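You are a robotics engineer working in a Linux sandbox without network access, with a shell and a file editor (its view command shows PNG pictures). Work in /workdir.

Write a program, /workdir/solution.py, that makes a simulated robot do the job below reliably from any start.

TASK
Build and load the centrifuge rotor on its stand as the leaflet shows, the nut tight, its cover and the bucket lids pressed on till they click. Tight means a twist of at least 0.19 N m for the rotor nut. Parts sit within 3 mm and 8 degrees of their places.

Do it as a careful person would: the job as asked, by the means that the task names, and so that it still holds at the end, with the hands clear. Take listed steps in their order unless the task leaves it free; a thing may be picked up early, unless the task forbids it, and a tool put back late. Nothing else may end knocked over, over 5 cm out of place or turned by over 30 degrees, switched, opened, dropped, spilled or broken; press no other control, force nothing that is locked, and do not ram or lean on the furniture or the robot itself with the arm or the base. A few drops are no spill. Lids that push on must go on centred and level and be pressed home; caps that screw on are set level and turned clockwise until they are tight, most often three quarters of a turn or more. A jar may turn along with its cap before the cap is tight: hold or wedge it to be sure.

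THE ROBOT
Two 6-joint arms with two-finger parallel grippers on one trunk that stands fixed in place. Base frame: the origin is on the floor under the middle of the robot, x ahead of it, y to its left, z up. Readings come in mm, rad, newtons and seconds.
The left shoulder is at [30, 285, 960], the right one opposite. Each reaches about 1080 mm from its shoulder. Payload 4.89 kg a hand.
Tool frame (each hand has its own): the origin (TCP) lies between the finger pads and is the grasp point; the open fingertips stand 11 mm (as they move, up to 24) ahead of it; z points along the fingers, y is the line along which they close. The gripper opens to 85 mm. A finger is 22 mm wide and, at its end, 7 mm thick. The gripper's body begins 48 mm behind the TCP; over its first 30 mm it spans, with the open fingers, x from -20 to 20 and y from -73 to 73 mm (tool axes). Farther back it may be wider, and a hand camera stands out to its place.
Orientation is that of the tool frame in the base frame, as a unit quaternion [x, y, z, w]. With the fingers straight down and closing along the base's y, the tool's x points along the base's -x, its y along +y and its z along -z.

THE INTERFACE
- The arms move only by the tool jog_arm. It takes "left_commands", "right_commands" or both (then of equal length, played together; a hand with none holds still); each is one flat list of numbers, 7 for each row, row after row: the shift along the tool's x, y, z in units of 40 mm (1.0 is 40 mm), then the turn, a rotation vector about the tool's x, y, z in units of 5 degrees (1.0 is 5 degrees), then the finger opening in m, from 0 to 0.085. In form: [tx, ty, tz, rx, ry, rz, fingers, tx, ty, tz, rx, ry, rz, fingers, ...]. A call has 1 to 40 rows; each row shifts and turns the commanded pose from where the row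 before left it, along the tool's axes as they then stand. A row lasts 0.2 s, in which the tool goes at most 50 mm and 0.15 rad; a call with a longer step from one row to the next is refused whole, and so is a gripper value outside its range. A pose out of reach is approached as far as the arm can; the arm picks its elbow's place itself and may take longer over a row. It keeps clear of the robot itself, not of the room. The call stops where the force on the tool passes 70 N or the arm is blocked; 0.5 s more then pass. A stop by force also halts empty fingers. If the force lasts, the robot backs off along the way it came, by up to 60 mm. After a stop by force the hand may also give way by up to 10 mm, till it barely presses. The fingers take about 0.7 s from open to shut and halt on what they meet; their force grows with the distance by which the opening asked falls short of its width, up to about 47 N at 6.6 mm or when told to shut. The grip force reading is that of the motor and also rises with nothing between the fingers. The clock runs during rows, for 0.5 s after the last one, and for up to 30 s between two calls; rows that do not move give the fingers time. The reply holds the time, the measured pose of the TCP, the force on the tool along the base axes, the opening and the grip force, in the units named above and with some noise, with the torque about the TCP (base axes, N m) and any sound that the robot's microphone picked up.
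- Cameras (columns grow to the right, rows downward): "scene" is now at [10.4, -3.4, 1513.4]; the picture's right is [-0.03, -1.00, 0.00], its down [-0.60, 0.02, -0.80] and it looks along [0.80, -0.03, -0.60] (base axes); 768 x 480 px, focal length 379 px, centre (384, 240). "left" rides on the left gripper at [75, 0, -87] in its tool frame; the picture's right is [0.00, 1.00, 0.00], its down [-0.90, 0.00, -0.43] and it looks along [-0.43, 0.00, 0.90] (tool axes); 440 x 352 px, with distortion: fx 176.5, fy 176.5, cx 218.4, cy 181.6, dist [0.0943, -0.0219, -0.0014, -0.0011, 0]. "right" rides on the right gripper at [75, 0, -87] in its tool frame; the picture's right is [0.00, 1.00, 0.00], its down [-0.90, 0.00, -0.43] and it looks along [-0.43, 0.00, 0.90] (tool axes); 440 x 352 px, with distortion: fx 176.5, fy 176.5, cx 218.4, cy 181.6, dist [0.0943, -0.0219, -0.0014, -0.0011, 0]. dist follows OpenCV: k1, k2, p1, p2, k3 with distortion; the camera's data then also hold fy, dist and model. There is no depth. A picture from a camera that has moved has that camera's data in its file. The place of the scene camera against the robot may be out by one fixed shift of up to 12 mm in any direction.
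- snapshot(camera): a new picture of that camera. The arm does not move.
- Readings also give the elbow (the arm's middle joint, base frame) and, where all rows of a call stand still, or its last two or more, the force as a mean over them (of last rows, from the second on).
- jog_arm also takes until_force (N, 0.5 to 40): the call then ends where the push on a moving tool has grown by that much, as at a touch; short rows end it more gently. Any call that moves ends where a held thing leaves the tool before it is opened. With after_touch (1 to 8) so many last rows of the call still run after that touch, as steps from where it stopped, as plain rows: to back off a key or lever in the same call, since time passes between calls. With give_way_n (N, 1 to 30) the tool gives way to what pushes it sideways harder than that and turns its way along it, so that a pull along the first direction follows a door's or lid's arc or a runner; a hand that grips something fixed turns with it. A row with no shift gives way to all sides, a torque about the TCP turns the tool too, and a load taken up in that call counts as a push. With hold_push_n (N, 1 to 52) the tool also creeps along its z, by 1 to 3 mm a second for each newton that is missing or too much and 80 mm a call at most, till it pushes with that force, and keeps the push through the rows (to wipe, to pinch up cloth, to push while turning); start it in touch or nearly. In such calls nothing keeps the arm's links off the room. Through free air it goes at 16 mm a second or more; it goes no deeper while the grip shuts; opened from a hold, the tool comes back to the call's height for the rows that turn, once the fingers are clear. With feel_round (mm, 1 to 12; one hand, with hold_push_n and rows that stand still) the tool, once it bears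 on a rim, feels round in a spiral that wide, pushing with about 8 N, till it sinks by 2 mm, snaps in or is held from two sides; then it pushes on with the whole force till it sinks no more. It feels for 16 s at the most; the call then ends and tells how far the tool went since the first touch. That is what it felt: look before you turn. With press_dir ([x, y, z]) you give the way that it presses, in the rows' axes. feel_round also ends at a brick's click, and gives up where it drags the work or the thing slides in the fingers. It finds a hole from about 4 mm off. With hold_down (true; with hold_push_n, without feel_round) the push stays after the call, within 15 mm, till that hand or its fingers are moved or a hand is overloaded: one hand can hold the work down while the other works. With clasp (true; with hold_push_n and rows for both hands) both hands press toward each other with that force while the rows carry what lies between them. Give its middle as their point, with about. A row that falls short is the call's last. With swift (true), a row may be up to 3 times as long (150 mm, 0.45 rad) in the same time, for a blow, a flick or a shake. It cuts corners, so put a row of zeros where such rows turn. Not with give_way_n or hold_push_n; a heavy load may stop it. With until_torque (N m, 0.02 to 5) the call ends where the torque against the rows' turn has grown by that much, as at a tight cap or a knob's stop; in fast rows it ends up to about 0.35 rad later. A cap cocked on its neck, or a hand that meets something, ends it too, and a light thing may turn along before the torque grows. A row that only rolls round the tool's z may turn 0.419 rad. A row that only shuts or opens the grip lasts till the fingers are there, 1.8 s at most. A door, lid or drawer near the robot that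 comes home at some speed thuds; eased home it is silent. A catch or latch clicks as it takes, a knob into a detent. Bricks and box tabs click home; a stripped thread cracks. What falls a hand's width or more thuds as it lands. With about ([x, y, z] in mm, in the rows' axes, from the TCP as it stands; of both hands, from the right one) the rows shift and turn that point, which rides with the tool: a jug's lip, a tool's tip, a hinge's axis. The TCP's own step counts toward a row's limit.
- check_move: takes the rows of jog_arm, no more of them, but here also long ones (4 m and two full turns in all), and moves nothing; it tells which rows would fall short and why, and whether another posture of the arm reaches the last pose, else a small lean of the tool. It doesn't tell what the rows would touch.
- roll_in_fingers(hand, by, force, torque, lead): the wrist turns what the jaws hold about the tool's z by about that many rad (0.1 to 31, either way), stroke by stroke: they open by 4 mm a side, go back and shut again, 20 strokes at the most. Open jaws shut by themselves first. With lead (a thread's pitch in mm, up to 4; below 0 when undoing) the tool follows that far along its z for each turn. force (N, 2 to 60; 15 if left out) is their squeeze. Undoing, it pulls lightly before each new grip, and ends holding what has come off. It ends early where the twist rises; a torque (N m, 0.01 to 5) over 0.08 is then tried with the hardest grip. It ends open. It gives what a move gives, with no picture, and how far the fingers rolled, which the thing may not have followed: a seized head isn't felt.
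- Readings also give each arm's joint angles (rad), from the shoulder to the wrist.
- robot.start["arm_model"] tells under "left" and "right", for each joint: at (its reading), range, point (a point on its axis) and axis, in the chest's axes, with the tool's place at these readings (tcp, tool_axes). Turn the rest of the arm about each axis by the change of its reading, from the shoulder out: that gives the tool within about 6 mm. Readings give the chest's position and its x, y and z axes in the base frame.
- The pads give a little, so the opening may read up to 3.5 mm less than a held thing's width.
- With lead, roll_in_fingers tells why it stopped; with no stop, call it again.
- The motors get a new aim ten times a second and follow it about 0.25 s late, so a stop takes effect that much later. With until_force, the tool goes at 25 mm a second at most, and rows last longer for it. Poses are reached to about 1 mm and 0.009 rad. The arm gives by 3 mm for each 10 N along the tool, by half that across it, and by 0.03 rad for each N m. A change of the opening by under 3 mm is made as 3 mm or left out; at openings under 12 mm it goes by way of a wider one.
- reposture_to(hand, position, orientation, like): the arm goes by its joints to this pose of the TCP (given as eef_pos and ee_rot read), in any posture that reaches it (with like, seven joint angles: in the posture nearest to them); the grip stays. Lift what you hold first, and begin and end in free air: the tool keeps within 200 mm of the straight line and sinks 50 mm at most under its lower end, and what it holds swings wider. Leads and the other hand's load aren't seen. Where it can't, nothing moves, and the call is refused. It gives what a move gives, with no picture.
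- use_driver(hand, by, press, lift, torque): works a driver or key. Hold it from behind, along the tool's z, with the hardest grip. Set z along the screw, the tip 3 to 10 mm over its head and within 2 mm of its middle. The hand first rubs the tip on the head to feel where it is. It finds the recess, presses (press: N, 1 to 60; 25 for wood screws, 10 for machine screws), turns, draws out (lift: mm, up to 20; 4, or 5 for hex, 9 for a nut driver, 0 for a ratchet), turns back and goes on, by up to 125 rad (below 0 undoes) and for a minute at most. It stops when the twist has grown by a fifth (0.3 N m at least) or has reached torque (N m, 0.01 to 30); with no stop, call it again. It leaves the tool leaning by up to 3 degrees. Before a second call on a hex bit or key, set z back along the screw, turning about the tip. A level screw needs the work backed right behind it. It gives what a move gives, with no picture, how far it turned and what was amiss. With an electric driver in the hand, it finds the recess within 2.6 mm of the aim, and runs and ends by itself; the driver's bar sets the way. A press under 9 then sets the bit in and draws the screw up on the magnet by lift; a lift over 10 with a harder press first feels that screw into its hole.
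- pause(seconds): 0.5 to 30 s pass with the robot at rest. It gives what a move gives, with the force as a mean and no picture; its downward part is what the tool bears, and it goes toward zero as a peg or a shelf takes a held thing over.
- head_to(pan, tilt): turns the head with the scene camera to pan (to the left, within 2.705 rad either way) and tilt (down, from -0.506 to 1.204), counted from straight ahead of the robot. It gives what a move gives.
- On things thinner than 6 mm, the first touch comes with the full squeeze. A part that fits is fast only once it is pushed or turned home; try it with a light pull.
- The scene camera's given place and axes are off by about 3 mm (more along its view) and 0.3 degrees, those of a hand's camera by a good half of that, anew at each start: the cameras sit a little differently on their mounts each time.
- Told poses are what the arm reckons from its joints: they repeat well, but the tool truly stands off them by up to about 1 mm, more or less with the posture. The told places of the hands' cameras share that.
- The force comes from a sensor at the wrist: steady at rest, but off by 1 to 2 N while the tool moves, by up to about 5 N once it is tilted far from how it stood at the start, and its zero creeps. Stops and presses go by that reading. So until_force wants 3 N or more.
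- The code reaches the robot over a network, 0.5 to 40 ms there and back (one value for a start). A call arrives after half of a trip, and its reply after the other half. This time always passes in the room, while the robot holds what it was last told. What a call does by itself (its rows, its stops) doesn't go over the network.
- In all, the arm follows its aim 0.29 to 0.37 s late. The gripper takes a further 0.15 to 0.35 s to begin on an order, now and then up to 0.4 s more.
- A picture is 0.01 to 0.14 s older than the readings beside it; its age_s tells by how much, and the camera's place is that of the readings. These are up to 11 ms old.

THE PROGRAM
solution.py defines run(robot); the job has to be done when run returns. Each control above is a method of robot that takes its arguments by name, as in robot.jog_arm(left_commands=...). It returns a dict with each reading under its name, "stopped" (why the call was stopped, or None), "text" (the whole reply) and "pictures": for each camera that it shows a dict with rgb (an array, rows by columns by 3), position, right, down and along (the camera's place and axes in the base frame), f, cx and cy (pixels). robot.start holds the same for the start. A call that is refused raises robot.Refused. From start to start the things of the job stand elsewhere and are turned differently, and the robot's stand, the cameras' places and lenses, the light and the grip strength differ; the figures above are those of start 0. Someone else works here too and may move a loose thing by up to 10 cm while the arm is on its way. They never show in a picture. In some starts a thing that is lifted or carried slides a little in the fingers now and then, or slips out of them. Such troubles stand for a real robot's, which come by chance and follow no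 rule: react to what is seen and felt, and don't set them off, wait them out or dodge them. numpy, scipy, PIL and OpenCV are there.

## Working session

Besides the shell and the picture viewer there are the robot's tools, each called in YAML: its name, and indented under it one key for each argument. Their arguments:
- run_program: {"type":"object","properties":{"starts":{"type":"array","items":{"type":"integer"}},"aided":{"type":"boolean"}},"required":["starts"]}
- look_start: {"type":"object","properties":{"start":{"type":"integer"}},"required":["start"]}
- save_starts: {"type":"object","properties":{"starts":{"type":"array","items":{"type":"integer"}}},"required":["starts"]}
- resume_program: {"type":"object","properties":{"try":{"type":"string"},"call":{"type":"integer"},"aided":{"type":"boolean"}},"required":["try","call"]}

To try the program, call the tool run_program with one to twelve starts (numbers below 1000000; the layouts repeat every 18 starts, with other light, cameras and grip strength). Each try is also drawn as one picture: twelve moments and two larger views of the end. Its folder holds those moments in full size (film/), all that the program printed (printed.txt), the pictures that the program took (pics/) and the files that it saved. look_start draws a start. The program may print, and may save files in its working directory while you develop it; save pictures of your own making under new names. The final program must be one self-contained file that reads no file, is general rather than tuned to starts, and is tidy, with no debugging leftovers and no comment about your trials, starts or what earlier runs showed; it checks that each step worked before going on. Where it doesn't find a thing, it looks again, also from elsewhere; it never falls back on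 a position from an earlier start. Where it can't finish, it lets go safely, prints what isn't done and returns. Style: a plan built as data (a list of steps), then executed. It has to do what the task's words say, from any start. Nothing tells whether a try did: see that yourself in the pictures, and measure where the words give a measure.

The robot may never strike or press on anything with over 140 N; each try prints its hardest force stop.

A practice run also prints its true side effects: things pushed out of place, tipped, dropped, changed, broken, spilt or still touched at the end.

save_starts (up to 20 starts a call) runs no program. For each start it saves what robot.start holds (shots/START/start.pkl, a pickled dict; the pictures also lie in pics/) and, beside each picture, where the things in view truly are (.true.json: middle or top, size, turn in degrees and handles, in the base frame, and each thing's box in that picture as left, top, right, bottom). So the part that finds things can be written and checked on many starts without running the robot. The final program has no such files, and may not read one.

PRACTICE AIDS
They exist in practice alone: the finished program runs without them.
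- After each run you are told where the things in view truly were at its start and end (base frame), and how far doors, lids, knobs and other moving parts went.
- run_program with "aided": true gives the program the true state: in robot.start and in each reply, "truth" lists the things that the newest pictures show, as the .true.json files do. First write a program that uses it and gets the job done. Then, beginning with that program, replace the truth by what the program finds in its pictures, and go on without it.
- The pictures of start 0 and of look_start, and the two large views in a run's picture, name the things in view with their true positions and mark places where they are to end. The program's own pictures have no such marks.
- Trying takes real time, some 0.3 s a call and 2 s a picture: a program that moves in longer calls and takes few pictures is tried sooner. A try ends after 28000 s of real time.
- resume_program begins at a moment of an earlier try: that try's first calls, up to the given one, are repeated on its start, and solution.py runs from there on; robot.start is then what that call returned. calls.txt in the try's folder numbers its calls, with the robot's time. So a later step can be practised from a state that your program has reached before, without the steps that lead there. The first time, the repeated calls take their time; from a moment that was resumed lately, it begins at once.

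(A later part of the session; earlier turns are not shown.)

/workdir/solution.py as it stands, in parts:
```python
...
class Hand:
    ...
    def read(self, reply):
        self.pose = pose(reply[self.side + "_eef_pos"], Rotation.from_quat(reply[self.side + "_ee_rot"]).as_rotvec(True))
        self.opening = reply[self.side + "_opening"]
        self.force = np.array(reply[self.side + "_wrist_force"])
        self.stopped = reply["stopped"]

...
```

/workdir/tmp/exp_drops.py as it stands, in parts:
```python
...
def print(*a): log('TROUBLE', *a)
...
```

View /workdir/tmp/a.png

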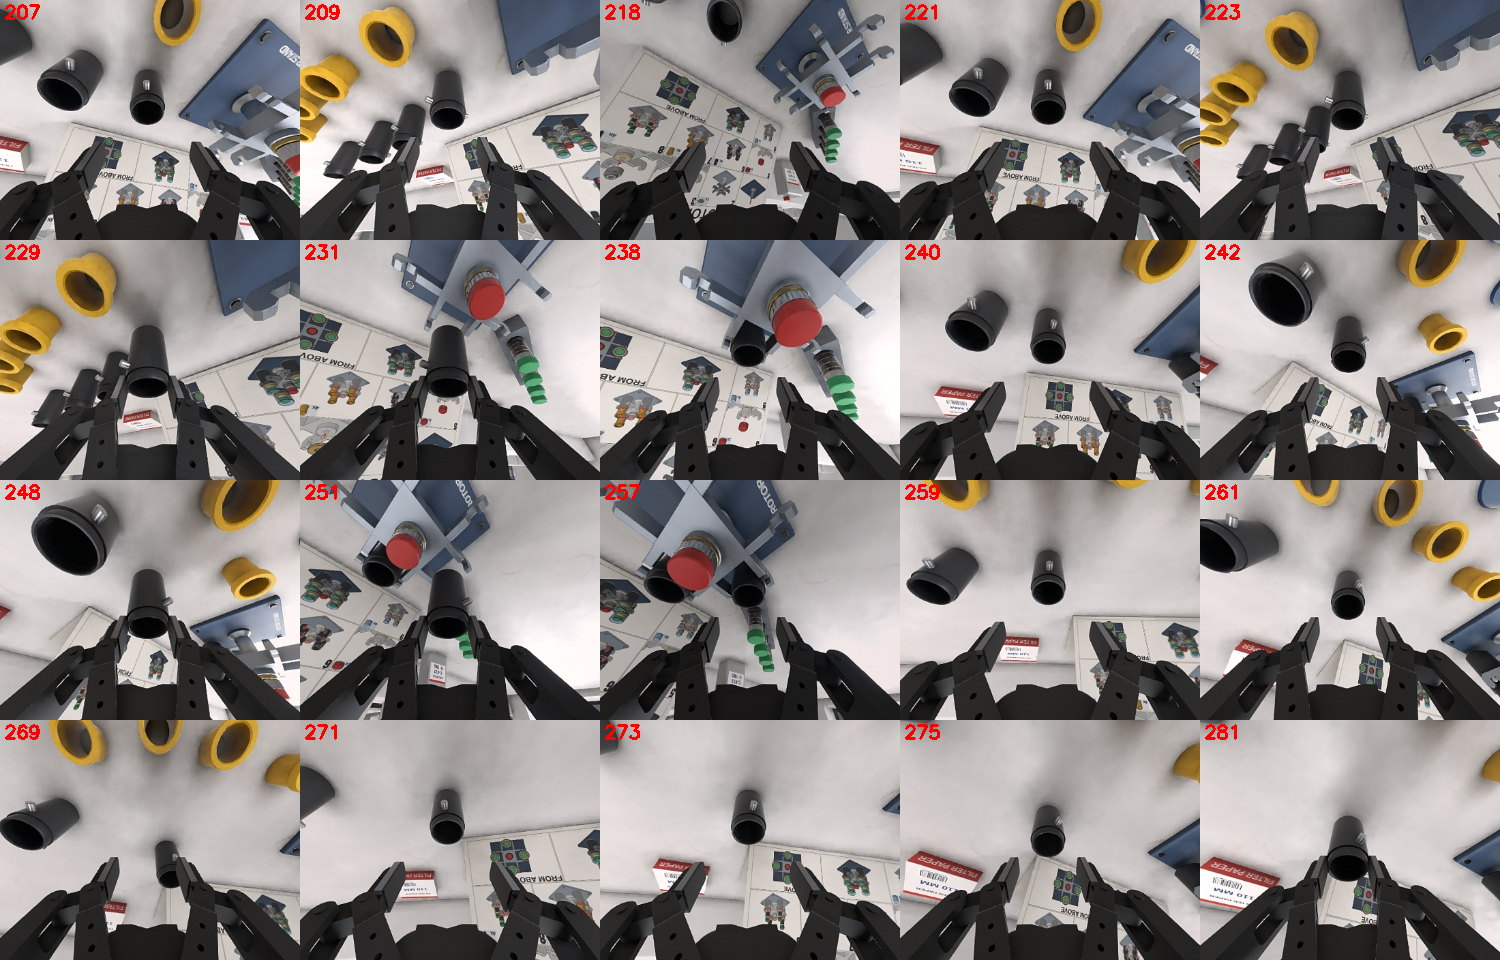

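View /workdir/tmp/b.png

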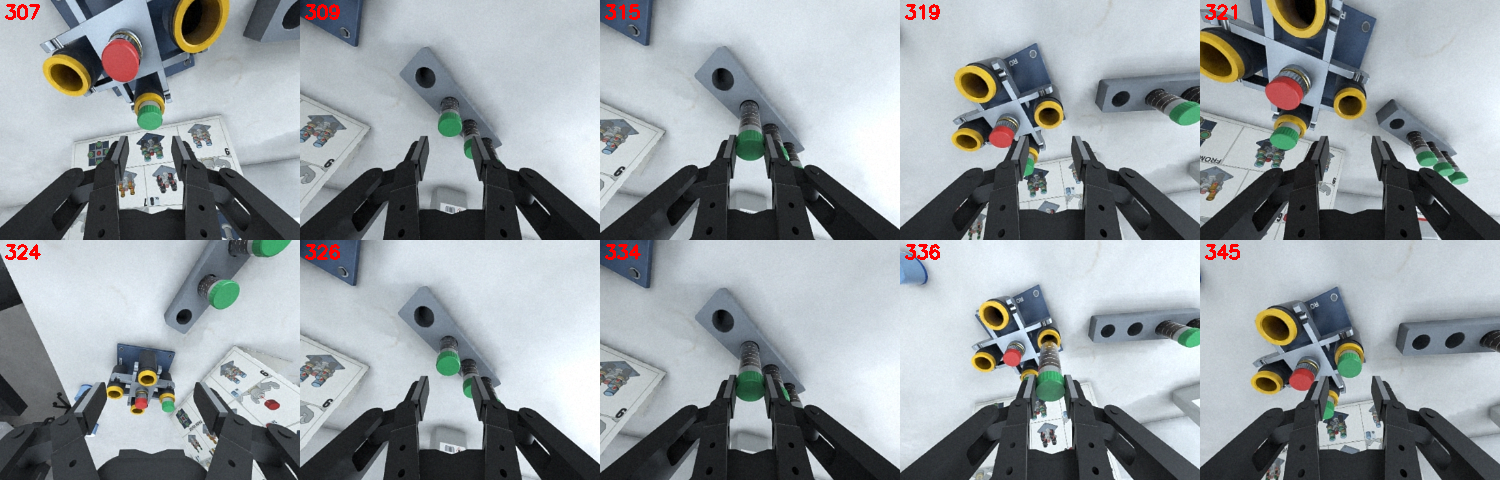

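```bash
cd /workdir && cat src/30_vision.py src/35_finding.py
```

```text
# -------------------------------------------------------------------- vision

TONES = {
    "dark": (-0.36, -0.40, -0.24),
    "light": (0.36, 0.40, 0.24),
    "yellow": (0.5, 0.4, -0.9),
    "red": (1.0, -0.7, -0.3),
    "brown": (0.85, -0.4, -1.0),
    "green": (-0.7, 1.0, -0.3),
    "blue": (-0.7, -0.5, 1.2),
}
CHANCE = 0.35  # the share of a shape's edge points that may fit where the shape is not


class View:
    """A picture, white-balanced on the bench, with its camera's lens and pose."""

    def __init__(self, picture):
        rgb = np.asarray(picture["rgb"], np.float32)
        level = rgb.mean(-1)
        plain = (level >= np.percentile(level, 60)) & (np.ptp(rgb, axis=-1) <= 0.25 * level)
        self.rgb = rgb / np.median(rgb[plain] if plain.any() else rgb.reshape(-1, 3), axis=0).clip(20)
        self.smooth = cv2.GaussianBlur(self.rgb, (0, 0), 0.7)
        self.glare = cv2.blur(rgb.min(-1), (3, 3)) >= 248
        u, _, vt = np.linalg.svd(np.array([picture[k] for k in ("right", "down", "along")], float).T)
        self.told = pose(picture["position"])
        self.told[:3, :3] = u @ vt
        self.pose = self.told
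        self.focal = np.array([picture["f"], picture.get("fy", picture["f"])], float)
        self.centre = np.array([picture["cx"], picture["cy"]], float)
        self.dist = np.array(picture.get("dist", np.zeros(5)), float)
        self.size = np.array(rgb.shape[1::-1])
        self.free = np.ones(rgb.shape[:2], np.uint8)
        self.screens = []

    @property
    def eye(self):
        return self.pose[:3, 3]

    def bend(self, xy):
        k1, k2, p1, p2, k3 = self.dist
        x, y = xy[..., 0], xy[..., 1]
        r2 = x * x + y * y
        rc = np.minimum(r2, 3.0)
        gain = 1 + rc * (k1 + rc * (k2 + rc * k3))
        return np.stack([x * gain + 2 * p1 * x * y + p2 * (rc + 2 * np.minimum(x * x, 3)),
                         y * gain + 2 * p2 * x * y + p1 * (rc + 2 * np.minimum(y * y, 3))], -1)

    def pixels(self, local):
        """Pixels of points that are given in the camera's frame."""
        return self.bend(local[..., :2] / np.maximum(local[..., 2:], 1.0)) * self.focal + self.centre

    def project(self, points):
        return self.pixels(apply(inverse(self.pose), points))

    def on_level(self, pixels, z):
        """Where the sight lines through these pixels meet the height z."""
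        goal = (np.asarray(pixels, float) - self.centre) / self.focal
        xy = goal.copy()
        for _ in range(12):
            xy += 0.9 * (goal - self.bend(xy))
        ray = np.concatenate([xy, np.ones_like(xy[..., :1])], -1) @ self.pose[:3, :3].T
        return self.eye + ray * (z - self.eye[2]) / np.minimum(ray[..., 2:], -1e-3)

    def index(self, pixels):
        at = np.clip(np.rint(pixels), 0, self.size - 1).astype(int)
        return at[..., 1], at[..., 0]

    def shows(self, pixels, border=2):
        inside = ((pixels >= border) & (pixels <= self.size - 1 - border)).all(-1)
        return inside & (self.free[self.index(pixels)] > 0)

    def colours(self, pixels, image=None):
        image = self.smooth if image is None else image
        where = [pixels[..., 1], pixels[..., 0]]
        return np.stack([map_coordinates(image[..., c], where, order=1, mode="nearest") for c in range(3)], -1)

    def outline(self, local):
        """Indices of the corners on a convex body's outline, clockwise in the picture."""
        flat = local[:, :2] / np.maximum(local[:, 2:], 1.0)
        return cv2.convexHull(flat.astype(np.float32), returnPoints=False)[:, 0]

    def mask(self, shape, at, grow=0):
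        """The pixels that a shape covers."""
        out = np.zeros_like(self.free)
        for solid in shape.solids:
            local = apply(inverse(self.pose) @ at, solid.corners)
            if (local[:, 2] > 5).all():
                polygon = np.rint(self.pixels(subdivide(local[self.outline(local)])).clip(-2000, 2000) * 8)
                cv2.fillPoly(out, [polygon.astype(np.int32)], 1, shift=3)
        kernel = cv2.getStructuringElement(cv2.MORPH_ELLIPSE, (2 * abs(grow) + 1,) * 2)
        return (cv2.dilate if grow > 0 else cv2.erode)(out, kernel)

    def without(self, placed, grow=3):
        """This view, less the pixels that are covered by these pairs of shape and pose."""
        out = copy.copy(self)
        for shape, at in placed:
            out.free = out.free & (1 - self.mask(shape, at, grow))
        return out

    def behind(self, placed):
        """This view, less what is hidden behind these pairs of shape and pose."""
        out = copy.copy(self)
        out.screens = self.screens + placed
        return out


def edge_points(view, shape, at, spacing=2.0):
    """Visible points on a shape's edges: their places in the shape, pixels, normals and tones."""
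    to_camera = inverse(view.pose) @ at
    eye = inverse(to_camera)[:3, 3]
    lines = [(s.corners[view.outline(apply(to_camera, s.corners))], s.tone, k)
             for k, s in enumerate(shape.solids) if s.tone]
    lines += [(corners[::-1] if eye[2] > corners[0, 2] else corners, tone, -1) for corners, tone in shape.creases]
    lines += [(corners[::-1], tone, -1) for corners, tone in shape.bands]
    found = []
    for corners, tone, owner in lines:
        ring = np.vstack([subdivide(corners), corners[:1]])
        run = np.r_[0, np.cumsum(np.linalg.norm(np.diff(view.pixels(apply(to_camera, ring)), axis=0), axis=1))]
        marks = (np.arange(spacing / 2, min(run[-1], 4000), spacing) + np.array([[0], [-1.5], [1.5]])) % max(run[-1], 1)
        points = np.stack([np.interp(marks, run, ring[:, c]) for c in range(3)], -1)
        found.append((points, np.tile([*TONES.get(tone, (0, 0, 0)), owner], (1, marks.shape[1], 1))))
    points, tags = (np.concatenate(column, axis=1) for column in zip(*found))
    local = apply(to_camera, points)
    pixels = view.pixels(local)
    tangent = pixels[2] - pixels[1]
    length = np.linalg.norm(tangent, axis=1)
    normals = tangent[:, ::-1] * [1, -1] / length.clip(1e-6)[:, None]
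    points, pixels, tones, owners = points[0], pixels[0], tags[0, :, :3], tags[0, :, 3]
    keep = view.shows(pixels) & (local[0, :, 2] > 10) & (length > 2.5)
    for k, solid in enumerate(shape.solids):
        outlines = (0.3, np.inf) if solid.tone else (0.0, 1.0)
        for rival, (grow, reach) in ((owners < 0, (-0.3, 1.0)), ((owners >= 0) & (owners != k), outlines)):
            test = keep & rival
            if test.any():
                keep[test] = ~solid.crosses(eye, points[test], grow, reach)
    for screen, stands in view.screens:
        to_screen = inverse(stands) @ at
        for solid in screen.solids:
            keep[keep] = ~solid.crosses(apply(to_screen, eye), apply(to_screen, points[keep]), 1.0, 0.98)
    return points[keep], pixels[keep], normals[keep], tones[keep]


def find_edges(view, pixels, normals, tones, span):
    """For each point, how far out along its normal the nearest clear edge lies, and its strength."""
    step = 0.5
    offsets = np.arange(-span - 1.5, span + 1.51, step)
    line = pixels[:, None] + offsets[None, :, None] * normals[:, None]
    side = normals[:, None, ::-1] * [1, -1]
    profile = sum(view.colours(line + k * side) for k in (-1, 0, 1)) / 3
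    fall = (profile[:, :-4] - profile[:, 4:]) / 2
    plain = ~tones.any(-1)
    strength = np.where(plain[:, None], np.linalg.norm(fall, axis=-1) / 1.7, (fall * tones[:, None]).sum(-1))
    before, here, after = strength[:, :-2], strength[:, 1:-1], strength[:, 2:]
    offsets = offsets[3:-3]
    peaks = np.where((here >= before) & (here > after), here, 0) * view.shows(line[:, 3:-3], 1)
    best = np.argmax(peaks * np.exp(-(offsets / span) ** 2), axis=1)
    pick = np.arange(len(best)), best
    bow = np.minimum(before[pick] - 2 * here[pick] + after[pick], -1e-6)
    return offsets[best] + step * np.clip((before[pick] - after[pick]) / (2 * bow), -1, 1), peaks[pick].clip(0)


@dataclass
class Fit:
    """Fitted values, and for each shape how far each of its edge points bears them out."""
    values: np.ndarray
    borne: list

    def support(self, which=slice(None)):
        borne = np.concatenate(self.borne[which])
        return float(borne.mean()) if len(borne) >= 8 else 0.0


def fit_edges(layout, spread, spans=(6, 3, 2, 1.5), start=None):
    """Fits the values for which shapes lie on the edges in their pictures.

    layout(values) lists (view, camera pose, shape, shape's pose); `spread` is how far from zero
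    each value is expected to lie. An edge of no set tone may be lost in glare, where it counts as chance.
    """
    spread = np.asarray(spread, float)
    values = np.zeros(len(spread)) if start is None else np.array(start, float)
    for span in spans:
        seen, glaring = [], []
        for view, camera, shape, at in layout(values):
            view.pose = camera
            points, pixels, normals, tones = edge_points(view, shape, at)
            offsets, strength = find_edges(view, pixels, normals, tones, span)
            seen.append((points, normals, pixels + offsets[:, None] * normals, strength))
            glaring.append(view.glare[view.index(pixels)] & ~tones.any(-1))
        strength = np.concatenate([s[3] for s in seen])
        trust = np.clip((strength - 0.008) / 0.04, 0, 1)

        def misses(v):
            return np.concatenate([((view.pixels(apply(inverse(camera) @ at, points)) - goal) * normals).sum(-1)
                                   for (view, camera, _, at), (points, normals, goal, _) in zip(layout(v), seen)])

        miss = misses(values)
        slope = np.stack([(misses(values + 0.01 * e) - miss) / 0.01 for e in np.eye(len(values))], -1)
        change = np.zeros(len(values))
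        for width in np.geomspace(span / 2, max(0.35, span / 6), 6):
            weight = trust / (1 + ((miss + slope @ change) / width) ** 2) ** 2 / 0.5 ** 2
            normal = slope.T @ (slope * weight[:, None]) + np.diag(spread ** -2)
            change = -np.linalg.solve(normal, slope.T @ (weight * miss) + values / spread ** 2)
        values = values + change
        miss = miss + slope @ change
    borne = np.where((np.abs(miss) < 0.9) & (strength > 0.015), 1, CHANCE * np.concatenate(glaring))
    return Fit(values, np.split(borne, np.cumsum([len(s[0]) for s in seen])[:-1]))


def best_shift(view, shape, at, shifts):
    """Of these shifts of a shape, the one that lays its edges on the strongest edges in the picture."""
    points, _, normals, tones = edge_points(view, shape, at, 3.0)
    if not len(points):
        return shifts[0] * 0, 0.0
    pixels = view.project(apply(at, points)[None] + shifts[:, None])
    fall = (view.colours(pixels - normals) - view.colours(pixels + normals)) / 2
    strength = np.where(tones.any(-1), (fall * tones).sum(-1), np.linalg.norm(fall, axis=-1) / 1.7)
    scores = (np.tanh(strength / 0.06) * view.shows(pixels)).mean(-1)
    return shifts[np.argmax(scores)], float(scores.max())


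def grid(*spans):
    """All shifts on a grid, from one (half width, step) for each axis."""
    axes = [np.arange(-half, half + step / 2, step) for half, step in spans]
    return np.stack(np.meshgrid(*axes, indexing="ij"), -1).reshape(-1, len(axes))


def from_above(view, centre, half, scale):
    """The picture laid out on the level plane through `centre`: colours, what is seen, and places."""
    steps = np.arange(-half, half + scale / 2, scale)
    places = centre + np.stack(np.meshgrid(steps, steps, [0.0], indexing="ij"), -1)[:, :, 0]
    local = apply(inverse(view.pose), places)
    pixels = view.pixels(local)
    seen = view.shows(pixels, 1) & (local[..., 2] > 20)
    maps = pixels.astype(np.float32)
    return cv2.remap(view.smooth, maps[..., 0], maps[..., 1], cv2.INTER_LINEAR), seen, places


def spots(view, mark, centre, half, most=8):
    """Places where a round mark stands out from the ring around it, the clearest first."""
    tone, inner, outer, around = mark
    scale = max(1.0, outer / 8)
    colours, seen, places = from_above(view, centre, half, scale)
    channel = (colours @ np.float32(TONES[tone])) * seen
    n = math.ceil(around / scale)
    radius = np.hypot(*np.mgrid[-n:n + 1, -n:n + 1]) * scale
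    means = []
    for kernel in ((radius >= inner) & (radius < outer), (radius > outer + 1) & (radius <= around)):
        kernel = np.float32(kernel) / kernel.sum()
        share, total = (cv2.filter2D(np.float32(a), -1, kernel, borderType=cv2.BORDER_CONSTANT) for a in (seen, channel))
        means.append(np.where(share > 0.6, total / share.clip(0.1), np.nan))
    contrast = np.nan_to_num(means[0] - means[1]).astype(np.float32)
    peaks = (contrast >= cv2.dilate(contrast, np.ones((2 * n + 1,) * 2))) & (contrast > 0.04)
    return places[peaks][np.argsort(-contrast[peaks])[:most]]


# ------------------------------------------------------------ finding things

STILL = np.zeros((1, 3))


@dataclass
class Sighting:
    pose: np.ndarray
    support: float
    count: int

    @property
    def weight(self):
        """How far the share of fitting edge points stands out from chance."""
        return (self.support - CHANCE) * math.sqrt(self.count)

    @property
    def sure(self):
        return self.weight >= 3 or self.support >= (0.85 if is_leaning(self.pose) else 0.72)


def fit_resting(view, shape, guess, turn=1e-3):
    """Fits a shape that rests near the guessed pose, and may be turned by about `turn` from it."""
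    middle, ground = apply(guess, shape.corners.mean(0)), apply(guess, shape.corners)[:, 2].min()
    lean = 8 if is_leaning(guess) else 1e-3

    def place(v):
        at = pose(middle + v[:3], v[3:]) @ shifted(guess, -middle)
        return shifted(at, UP * (ground + v[2] - apply(at, shape.corners)[:, 2].min()))

    fit = fit_edges(lambda v: [(view, view.pose, shape, place(v))], [8, 8, 0.4, lean, lean, turn], (3, 2, 1.5))
    return Sighting(place(fit.values), fit.support(), len(fit.borne[0]))


def pin_shine(view, at, height):
    """How brightly something like a pair of pins stands out on a lying bucket, this far from its foot."""
    points = np.array([circle(27.5, height + off, 120) for off in (0, -7, 7)])
    pixels = view.project(apply(at, points))
    level = view.colours(pixels).mean(-1)
    clear = view.shows(pixels).all(0) & (np.abs(points[0, :, 0]) < 20.5)
    clear &= ~BUCKET.solids[0].crosses(apply(inverse(at), view.eye), points[0], 0)
    return float(((level[0] - level[1:].max(0)).clip(0) * clear).reshape(2, -1).sum(0).max())


def looks_hollow(view, at):
    """Whether the upper end of a cover is much darker in its middle than on its rim."""
    top = upright((*at[:2, 3], apply(at, COVER.corners)[:, 2].max()))
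    middle, rim = (np.median(view.colours(view.project(apply(top, circle(radius, 0))))[:, 0]) for radius in (7, 13))
    return middle < 0.78 * rim


def fit_part(view, kind, guess, turn=1e-3):
    """Fits a loose part. It fits the worse for signs that it is really the other way round."""
    tilt = tilt_of(guess)
    sighting = fit_resting(view, kind.shape if is_standing(guess) else kind.bare, guess, turn)
    if kind.shape is BUCKET and tilt > 60:
        right, wrong = (pin_shine(view, sighting.pose, height) for height in (PIN_HEIGHT, kind.height - PIN_HEIGHT))
        sighting.support -= np.clip(2 * (wrong - right - 0.03), 0, 0.3)
    if kind.shape is COVER and abs(tilt - 90) > 70 and looks_hollow(view, sighting.pose) != (tilt > 90):
        sighting.support -= 0.6
    return sighting


def has_colour(view, kind, at):
    _, inner, outer, _ = kind.mark
    tone, least = kind.colour
    pixels = view.project(apply(at, circle((inner + outer) / 2, kind.height, 24)))
    pixels = pixels[view.shows(pixels, 1)]
    return len(pixels) >= 10 and np.median(view.colours(pixels) @ TONES[tone]) > least


def best_turn(view, shape, at, turns):
    """The pose, turned about its own axis by the one of these turns that fits the picture best."""
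    return max((at @ pose(turn=(0, 0, turn)) for turn in turns), key=lambda p: best_shift(view, shape, p, STILL)[1])


def turn_to_pins(view, at, turns):
    """A bucket's pose, turned to where its pins show."""
    rough = best_turn(view, PINS, at, turns)
    fit = fit_edges(lambda v: [(view, view.pose, PINS, rough @ pose(turn=(0, 0, v[0])))], [3], (2, 1.5))
    return rough @ pose(turn=(0, 0, fit.values[0]))


def find_parts(view, kind, centre, half):
    """Parts of this kind that stand on the bench within `half` of `centre`, the surest first."""
    found = []
    for top in spots(view, kind.mark, centre + UP * (kind.raised + kind.height), half, kind.count + 10):
        guess = upright(top - UP * kind.height)
        if not has_colour(view, kind, guess):
            continue
        if kind.shape is ROTOR:
            sighting = fit_resting(view, ROTOR, best_turn(view, ROTOR, guess, range(0, 90, 2)), 10)
        else:
            shift, _ = best_shift(view, kind.shape, guess, grid((8, 1), (8, 1), (0, 1)))
            sighting = fit_part(view, kind, shifted(guess, shift))
        if sighting.count >= 20 and sighting.support >= 0.5 and has_colour(view, kind, sighting.pose):
            if kind.shape is BUCKET:
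                sighting.pose = turn_to_pins(view, sighting.pose, range(0, 180, 3))
            found.append(sighting)
    return sorted(found, key=lambda s: -s.support)


def find_leaning(view, kind, centre, half):
    """Tall parts of this kind that lean on something."""
    poses = [kind.resting(centre, tilt, yaw) for tilt in (12, 28) for yaw in range(0, 360, 30)]
    tops = [apply(at, UP * kind.height) for at in poses]
    shifts = grid((6, 2), (6, 2), (0, 1))
    for pixel in view.project(spots(view, kind.mark, centre + UP * kind.height, half, 3)):
        guesses = [shifted(at, view.on_level(pixel, top[2]) - top) for at, top in zip(poses, tops)]
        if has_colour(view, kind, guesses[0]):
            fits = [fit_part(view, kind, shifted(guess, best_shift(view, kind.bare, guess, shifts)[0])) for guess in guesses]
            sighting = max(fits, key=lambda s: s.weight)
            if sighting.count >= 20 and sighting.support >= 0.5:
                yield sighting


def has_patch(view, kind, at):
    least, radius, height = kind.patch
    pixels = view.project(apply(at, UP * height) + circle(radius / 3, 0, 12))
    pixels = pixels[view.shows(pixels, 1)]
    return len(pixels) >= 6 and np.percentile(view.colours(pixels) @ TONES[kind.colour[0]], 70) > least


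def find_inverted(view, kind, centre, half):
    """Parts of this kind that stand on their head."""
    for top in spots(view, kind.mark, centre + UP * kind.height, half, kind.count + 4):
        guess = pose(top, (0, 180, 0))
        if has_patch(view, kind, guess):
            shift, _ = best_shift(view, kind.shape, guess, grid((10, 1), (10, 1), (0, 1)))
            yield fit_part(view, kind, shifted(guess, shift))


def find_lying(view, kind, centre, half, tilt):
    """Parts of this kind that lie on their side, each both ways round."""
    _, radius, height = kind.patch
    lying = kind.resting(centre, tilt)
    patch, shape = apply(lying, UP * height), kind.bare
    shifts = grid((radius // 4 * 2 + 4, 2), (radius // 4 * 2 + 4, 2), (0, 1))
    yaws = np.linspace(0, 360, 24 + int(kind.height / 5) * 2, endpoint=False)
    for spot in spots(view, (kind.colour[0], 0, radius, 1.3 * radius), patch, half, kind.count + 8):
        guesses = [upright(spot, yaw) @ shifted(lying, -patch) for yaw in yaws]
        if has_patch(view, kind, guesses[0]):
            tries = [best_shift(view, shape, guess, shifts) for guess in guesses]
            first = max(range(len(tries)), key=lambda k: tries[k][1])
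            for k in (first, first - len(tries) // 2):
                yield fit_part(view, kind, shifted(guesses[k], tries[k][0]), 10)


def find_fallen(view, kind, centre, half):
    sightings = [sighting for tilt in kind.tilts for sighting in find_lying(view, kind, centre, half, tilt)]
    if kind.patch and kind.height < 50:
        sightings += find_inverted(view, kind, centre, half)
    return [s for s in sightings if s.count >= 30 and s.support >= 0.5 and has_patch(view, kind, s.pose)
            and view.shows(view.project(apply(s.pose, kind.shape.surface))).mean() > 0.7]


def find_near(view, kind, at):
    """A part that is still about where it was."""
    stands = is_standing(at)
    guess = shifted(at, best_shift(view, kind.shape if stands else kind.bare, at, grid((5, 1), (5, 1), (0, 1)))[0])
    sighting = fit_part(view, kind, guess, 1e-3 if stands and kind.shape is not ROTOR else 4)
    sighting.pose[2, 3] = at[2, 3]
    coloured = has_colour(view, kind, sighting.pose) if stands else has_patch(view, kind, sighting.pose)
    found = [sighting] if sighting.count >= 20 and sighting.support >= 0.5 and (coloured or sighting.weight > 4) else []
    if is_leaning(at):
        ground = np.append(kind.middle(at)[:2], apply(at, kind.shape.corners)[:, 2].min())
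        found += [s for s in find_leaning(view, kind, ground, 70) if norm(kind.middle(s.pose) - kind.middle(at)) < 20]
    return found


def find_stand(view, centre, half):
    """The stand, by its dark blue base plate."""
    colours, seen, places = from_above(view, centre + UP * 9, half, 4.0)
    navy = np.float32((colours[..., 2] > 1.2 * colours[..., 0]) & (colours[..., 2] < 0.8) & seen)
    share = cv2.blur(navy, (40, 40))
    guess = upright(places[np.unravel_index(np.argmax(share), share.shape)] - UP * 9)
    if share.max() < 0.3:
        return None
    shifts = grid((24, 2), (24, 2), (0, 1))
    tries = [(turned, *best_shift(view, STAND, turned, shifts))
             for turned in (guess @ pose(turn=(0, 0, turn)) for turn in range(-45, 45, 3))]
    turned, shift, _ = max(tries, key=lambda t: t[2])
    sighting = fit_resting(view, STAND, shifted(turned, shift), 5)
    return sighting if sighting.support >= 0.35 else None


def fingers_in(views, mount):
    """A view that shows only the open fingertips, before the lightest ground that these views give."""
    view = copy.copy(views[0])
    view.smooth = np.max([v.smooth for v in views], axis=0)
    view.pose = mount
    row = round(view.project([0, 0, fingertip(OPEN)])[1])
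    view.free = np.zeros_like(view.free)
    view.free[row - 22:row + 30] = 1
    return view


def calibrate(views, mount, stand):
    """Fits a hand camera's pose on the tool, and the stand's pose, to views of the stand and the fingertips."""
    fingers = fingers_in(views, mount)
    mount = shifted(mount, -best_shift(fingers, FINGERTIPS, np.eye(4), grid((6, 0.75), (6, 0.75), (6, 1.5)))[0])
    for view in views:
        view.pose = view.tool @ mount
    stand = shifted(stand, np.median([best_shift(v, STAND, stand, grid((24, 1.5), (24, 1.5), (6, 3)))[0] for v in views], 0))

    def unpack(v):
        return shifted(mount, v[:3]) @ pose(turn=v[3:6]), shifted(stand, v[6:9]) @ pose(turn=(0, 0, v[9]))

    def layout(v):
        camera, place = unpack(v)
        return [(fingers, camera, FINGERTIPS, np.eye(4))] + [
            (view, view.tool @ camera, STAND, shifted(place, v[10 + 3 * k:13 + 3 * k])) for k, view in enumerate(views)]

    fit = fit_edges(layout, [3] * 3 + [0.4] * 3 + [10] * 3 + [3] + [0.8] * 3 * len(views), (6, 4, 3, 2, 1.5))
    return (*unpack(fit.values), fit.support())


def fit_held(view, kind, shape, grip, spread, spans):
    """Fits a part in the fingers; its pose is in the tool's frame."""
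    about = pose(UP * fingertip(kind.width))

    def place(v):
        return about @ pose(v[:3], v[3:]) @ inverse(about) @ grip

    fit = fit_edges(lambda v: [(view, view.pose, shape, view.tool @ place(v))], spread, spans)
    return Sighting(place(fit.values), fit.support(), len(fit.borne[0]))
```

```bash
cd /workdir && cat src/45_holds.py; python3 - <<'EOF'
import ast,re,collections
src=open('solution.py').read()
t=ast.parse(src)
names=collections.Counter(re.findall(r'[A-Za-z_]\w*',src))
defs=[n.name for n in ast.walk(t) if isinstance(n,(ast.FunctionDef,ast.ClassDef))]
for n in t.body:
    if isinstance(n,ast.Assign):
        for x in ast.walk(n.targets[0]):
            if isinstance(x,ast.Name): defs.append(x.id)
    if isinstance(n,(ast.Import,ast.ImportFrom)): defs+= [a.asname or a.name for a in n.names]
print('unused:',[d for d in defs if names[d]<2 and not d.startswith('__')])
print('longest line',max(map(len,src.splitlines())))
EOF
cmp solution.py runs/063_start124/solution.py && echo same
```

```text
# ------------------------------------------------------------- holding parts

@dataclass(frozen=True, eq=False)
class Hold:
    """A way to hold a part: the tool's pose in the part's frame, and the width between the pads."""
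    tool: np.ndarray
    width: float

    @property
    def opening(self):
        """With this the fingers pass over the part."""
        return min(OPEN, round(self.width) + 16)


def end_hold(end, width, height, lean):
    """From one end, with the fingertips `height` short of the other and the part's axis running through the pads."""
    across = math.copysign(min(abs(lean) / 3, width / 5.5), lean)
    height += (11 - abs(across)) * math.sin(math.radians(abs(lean)))
    return Hold(end @ tool_pose(UP * height, 0, lean) @ pose((-across, 0, -fingertip(width))), width)


def top_holds(kind, leans):
    return [end_hold(np.eye(4), kind.width, kind.grip_height, lean) for lean in leans]


def all_holds(kind):
    """From the top, from the foot and from the side, for a part that has to be moved or turned over first."""
    if kind.shape is ROTOR:
        return top_holds(kind, kind.leans)
    foot = kind.shape.corners[kind.shape.corners[:, 2] <= 20]
    width = 2 * np.hypot(foot[:, 0], foot[:, 1]).max()
    leans = (-58, -52, -46, -30, -15, 0, 15, 30, 36, 42)
    return (top_holds(kind, leans)
            + [end_hold(pose(UP * kind.height, (0, 180, 0)), width, max(kind.height - 20, 2), lean) for lean in leans]
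            + [Hold(tool_pose(UP * min(kind.height / 2, 25), 0, lean) @ pose(UP * (7 - fingertip(width))), width)
               for lean in (-110, -90, -70, 70, 90, 110)])


def headroom(tool, hold, points):
    """How far the tool has to rise for its fingertips to be clear of these points."""
    tips = apply(tool, block((-11, 11), (-hold.opening / 2, hold.opening / 2), (fingertip(hold.width),)))
    return UP * (points[:, 2].max() - tips[:, 2].min() + 22)


@dataclass(eq=False)
class Thing:
    kind: Kind
    pose: np.ndarray
    state: str            # "unsure", "loose", "held" or "fitted"
    weight: float = 0     # of the best sighting of it
    support: float = 0
    studied: bool = False  # whether it has been looked at from the side, where it now is
    mishaps: int = 0

    @property
    def place(self):
        return self.pose[:3, 3]

    @property
    def middle(self):
        return self.kind.middle(self.pose)

    @property
    def stands(self):
        return is_standing(self.pose)

    @property
    def racked(self):
        return bool(self.kind.raised) and self.stands and self.state == "loose"

    @property
    def vague(self):
        """Whether it takes a look from the side to tell which way it points."""
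        return not self.studied and (self.kind.shape is BUCKET or not self.stands)

    @property
    def points(self):
        return apply(self.pose, self.kind.shape.surface)

    @property
    def posts(self):
        if not self.stands:
            return posts_under(self.points)
        return posts_at(self.pose, self.kind.posts + RACK_POSTS * self.racked)


@dataclass(eq=False)
class Move:
    """How a hand takes a thing and brings it to a goal."""
    hand: Hand
    thing: Thing
    hold: Hold
    spin: float         # of the hold about the thing's axis
    goal: np.ndarray
    setting: np.ndarray  # the tool's pose at the goal
    merit: float
    grip: np.ndarray = None   # the thing's pose in the tool's frame, as last seen
    taken: np.ndarray = None  # the same, as seen just after it was lifted or had slid

    @property
    def taking(self):
        return spun(self.thing.pose, self.spin) @ self.hold.tool

    @property
    def headroom(self):
        """Over the thing at its goal."""
        return headroom(self.setting, self.hold, apply(self.goal, self.thing.kind.shape.corners))


@dataclass(eq=False)
class Shove:
    """How shut fingertips slide a thing along."""
    hand: Hand
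    start: np.ndarray
    shift: np.ndarray
    presses: bool  # whether they drag it by its top, rather than push it

    @property
    def path(self):
        """In along the fingers, across, and out again."""
        end, back = shifted(self.start, self.shift), pose(UP * -100)
        return [self.start @ back, self.start, end, end @ back]


def shove_start(points, way, level, heading, lean):
    """Shut fingertips behind these points and `level` over the lowest, or else, with no level, on top of them."""
    tool, low, high = tool_pose((0, 0, 0), heading, lean), points.min(0), points.max(0)
    fingers = apply(tool, grid((11, 11), (8, 8), (20, 2)) + UP * (fingertip(0) - 20))
    rise = (low[2] + level if level else high[2] + 4) - fingers[:, 2].min()
    tips = fingers[fingers[:, 2] + rise < high[2] + 4.5]
    over = ((low + high) / 2 - tips.mean(0)) * [1, 1, 0]
    ahead = (points @ way).min() - ((tips + over) @ way).max() - 5 if level else np.ptp(points @ way) / 7
    return shifted(tool, UP * rise + over + way * ahead)


def shove_starts(thing, shift):
    """Where a shove can start, and whether it presses.

    A bucket is hooked by its mouth. Only what neither tips nor rolls is dragged by its top.
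    """
    kind, points, way = thing.kind, thing.points, shift / norm(shift)
    headings = range(-150, 151, 15)
    if kind.shape is BUCKET and tilt_of(thing.pose) < 45:
        for heading, lean in itertools.product(range(0, 360, 15), (0, 8)):
            yield thing.pose @ tool_pose(UP * (kind.height - 20), heading, lean) @ pose(UP * -fingertip(0)), False
        return
    steady = thing.stands and kind.height < kind.width or abs(way @ thing.pose[:3, 2]) > 0.95
    for level in [None] if steady else [3, 12]:
        for heading, lean in itertools.product(headings, (-72, -60, -45, -30, 0, 15, 30, 38, 46, 52)):
            yield shove_start(points, way, level, heading, lean), steady
unused: []
longest line 134
same
```

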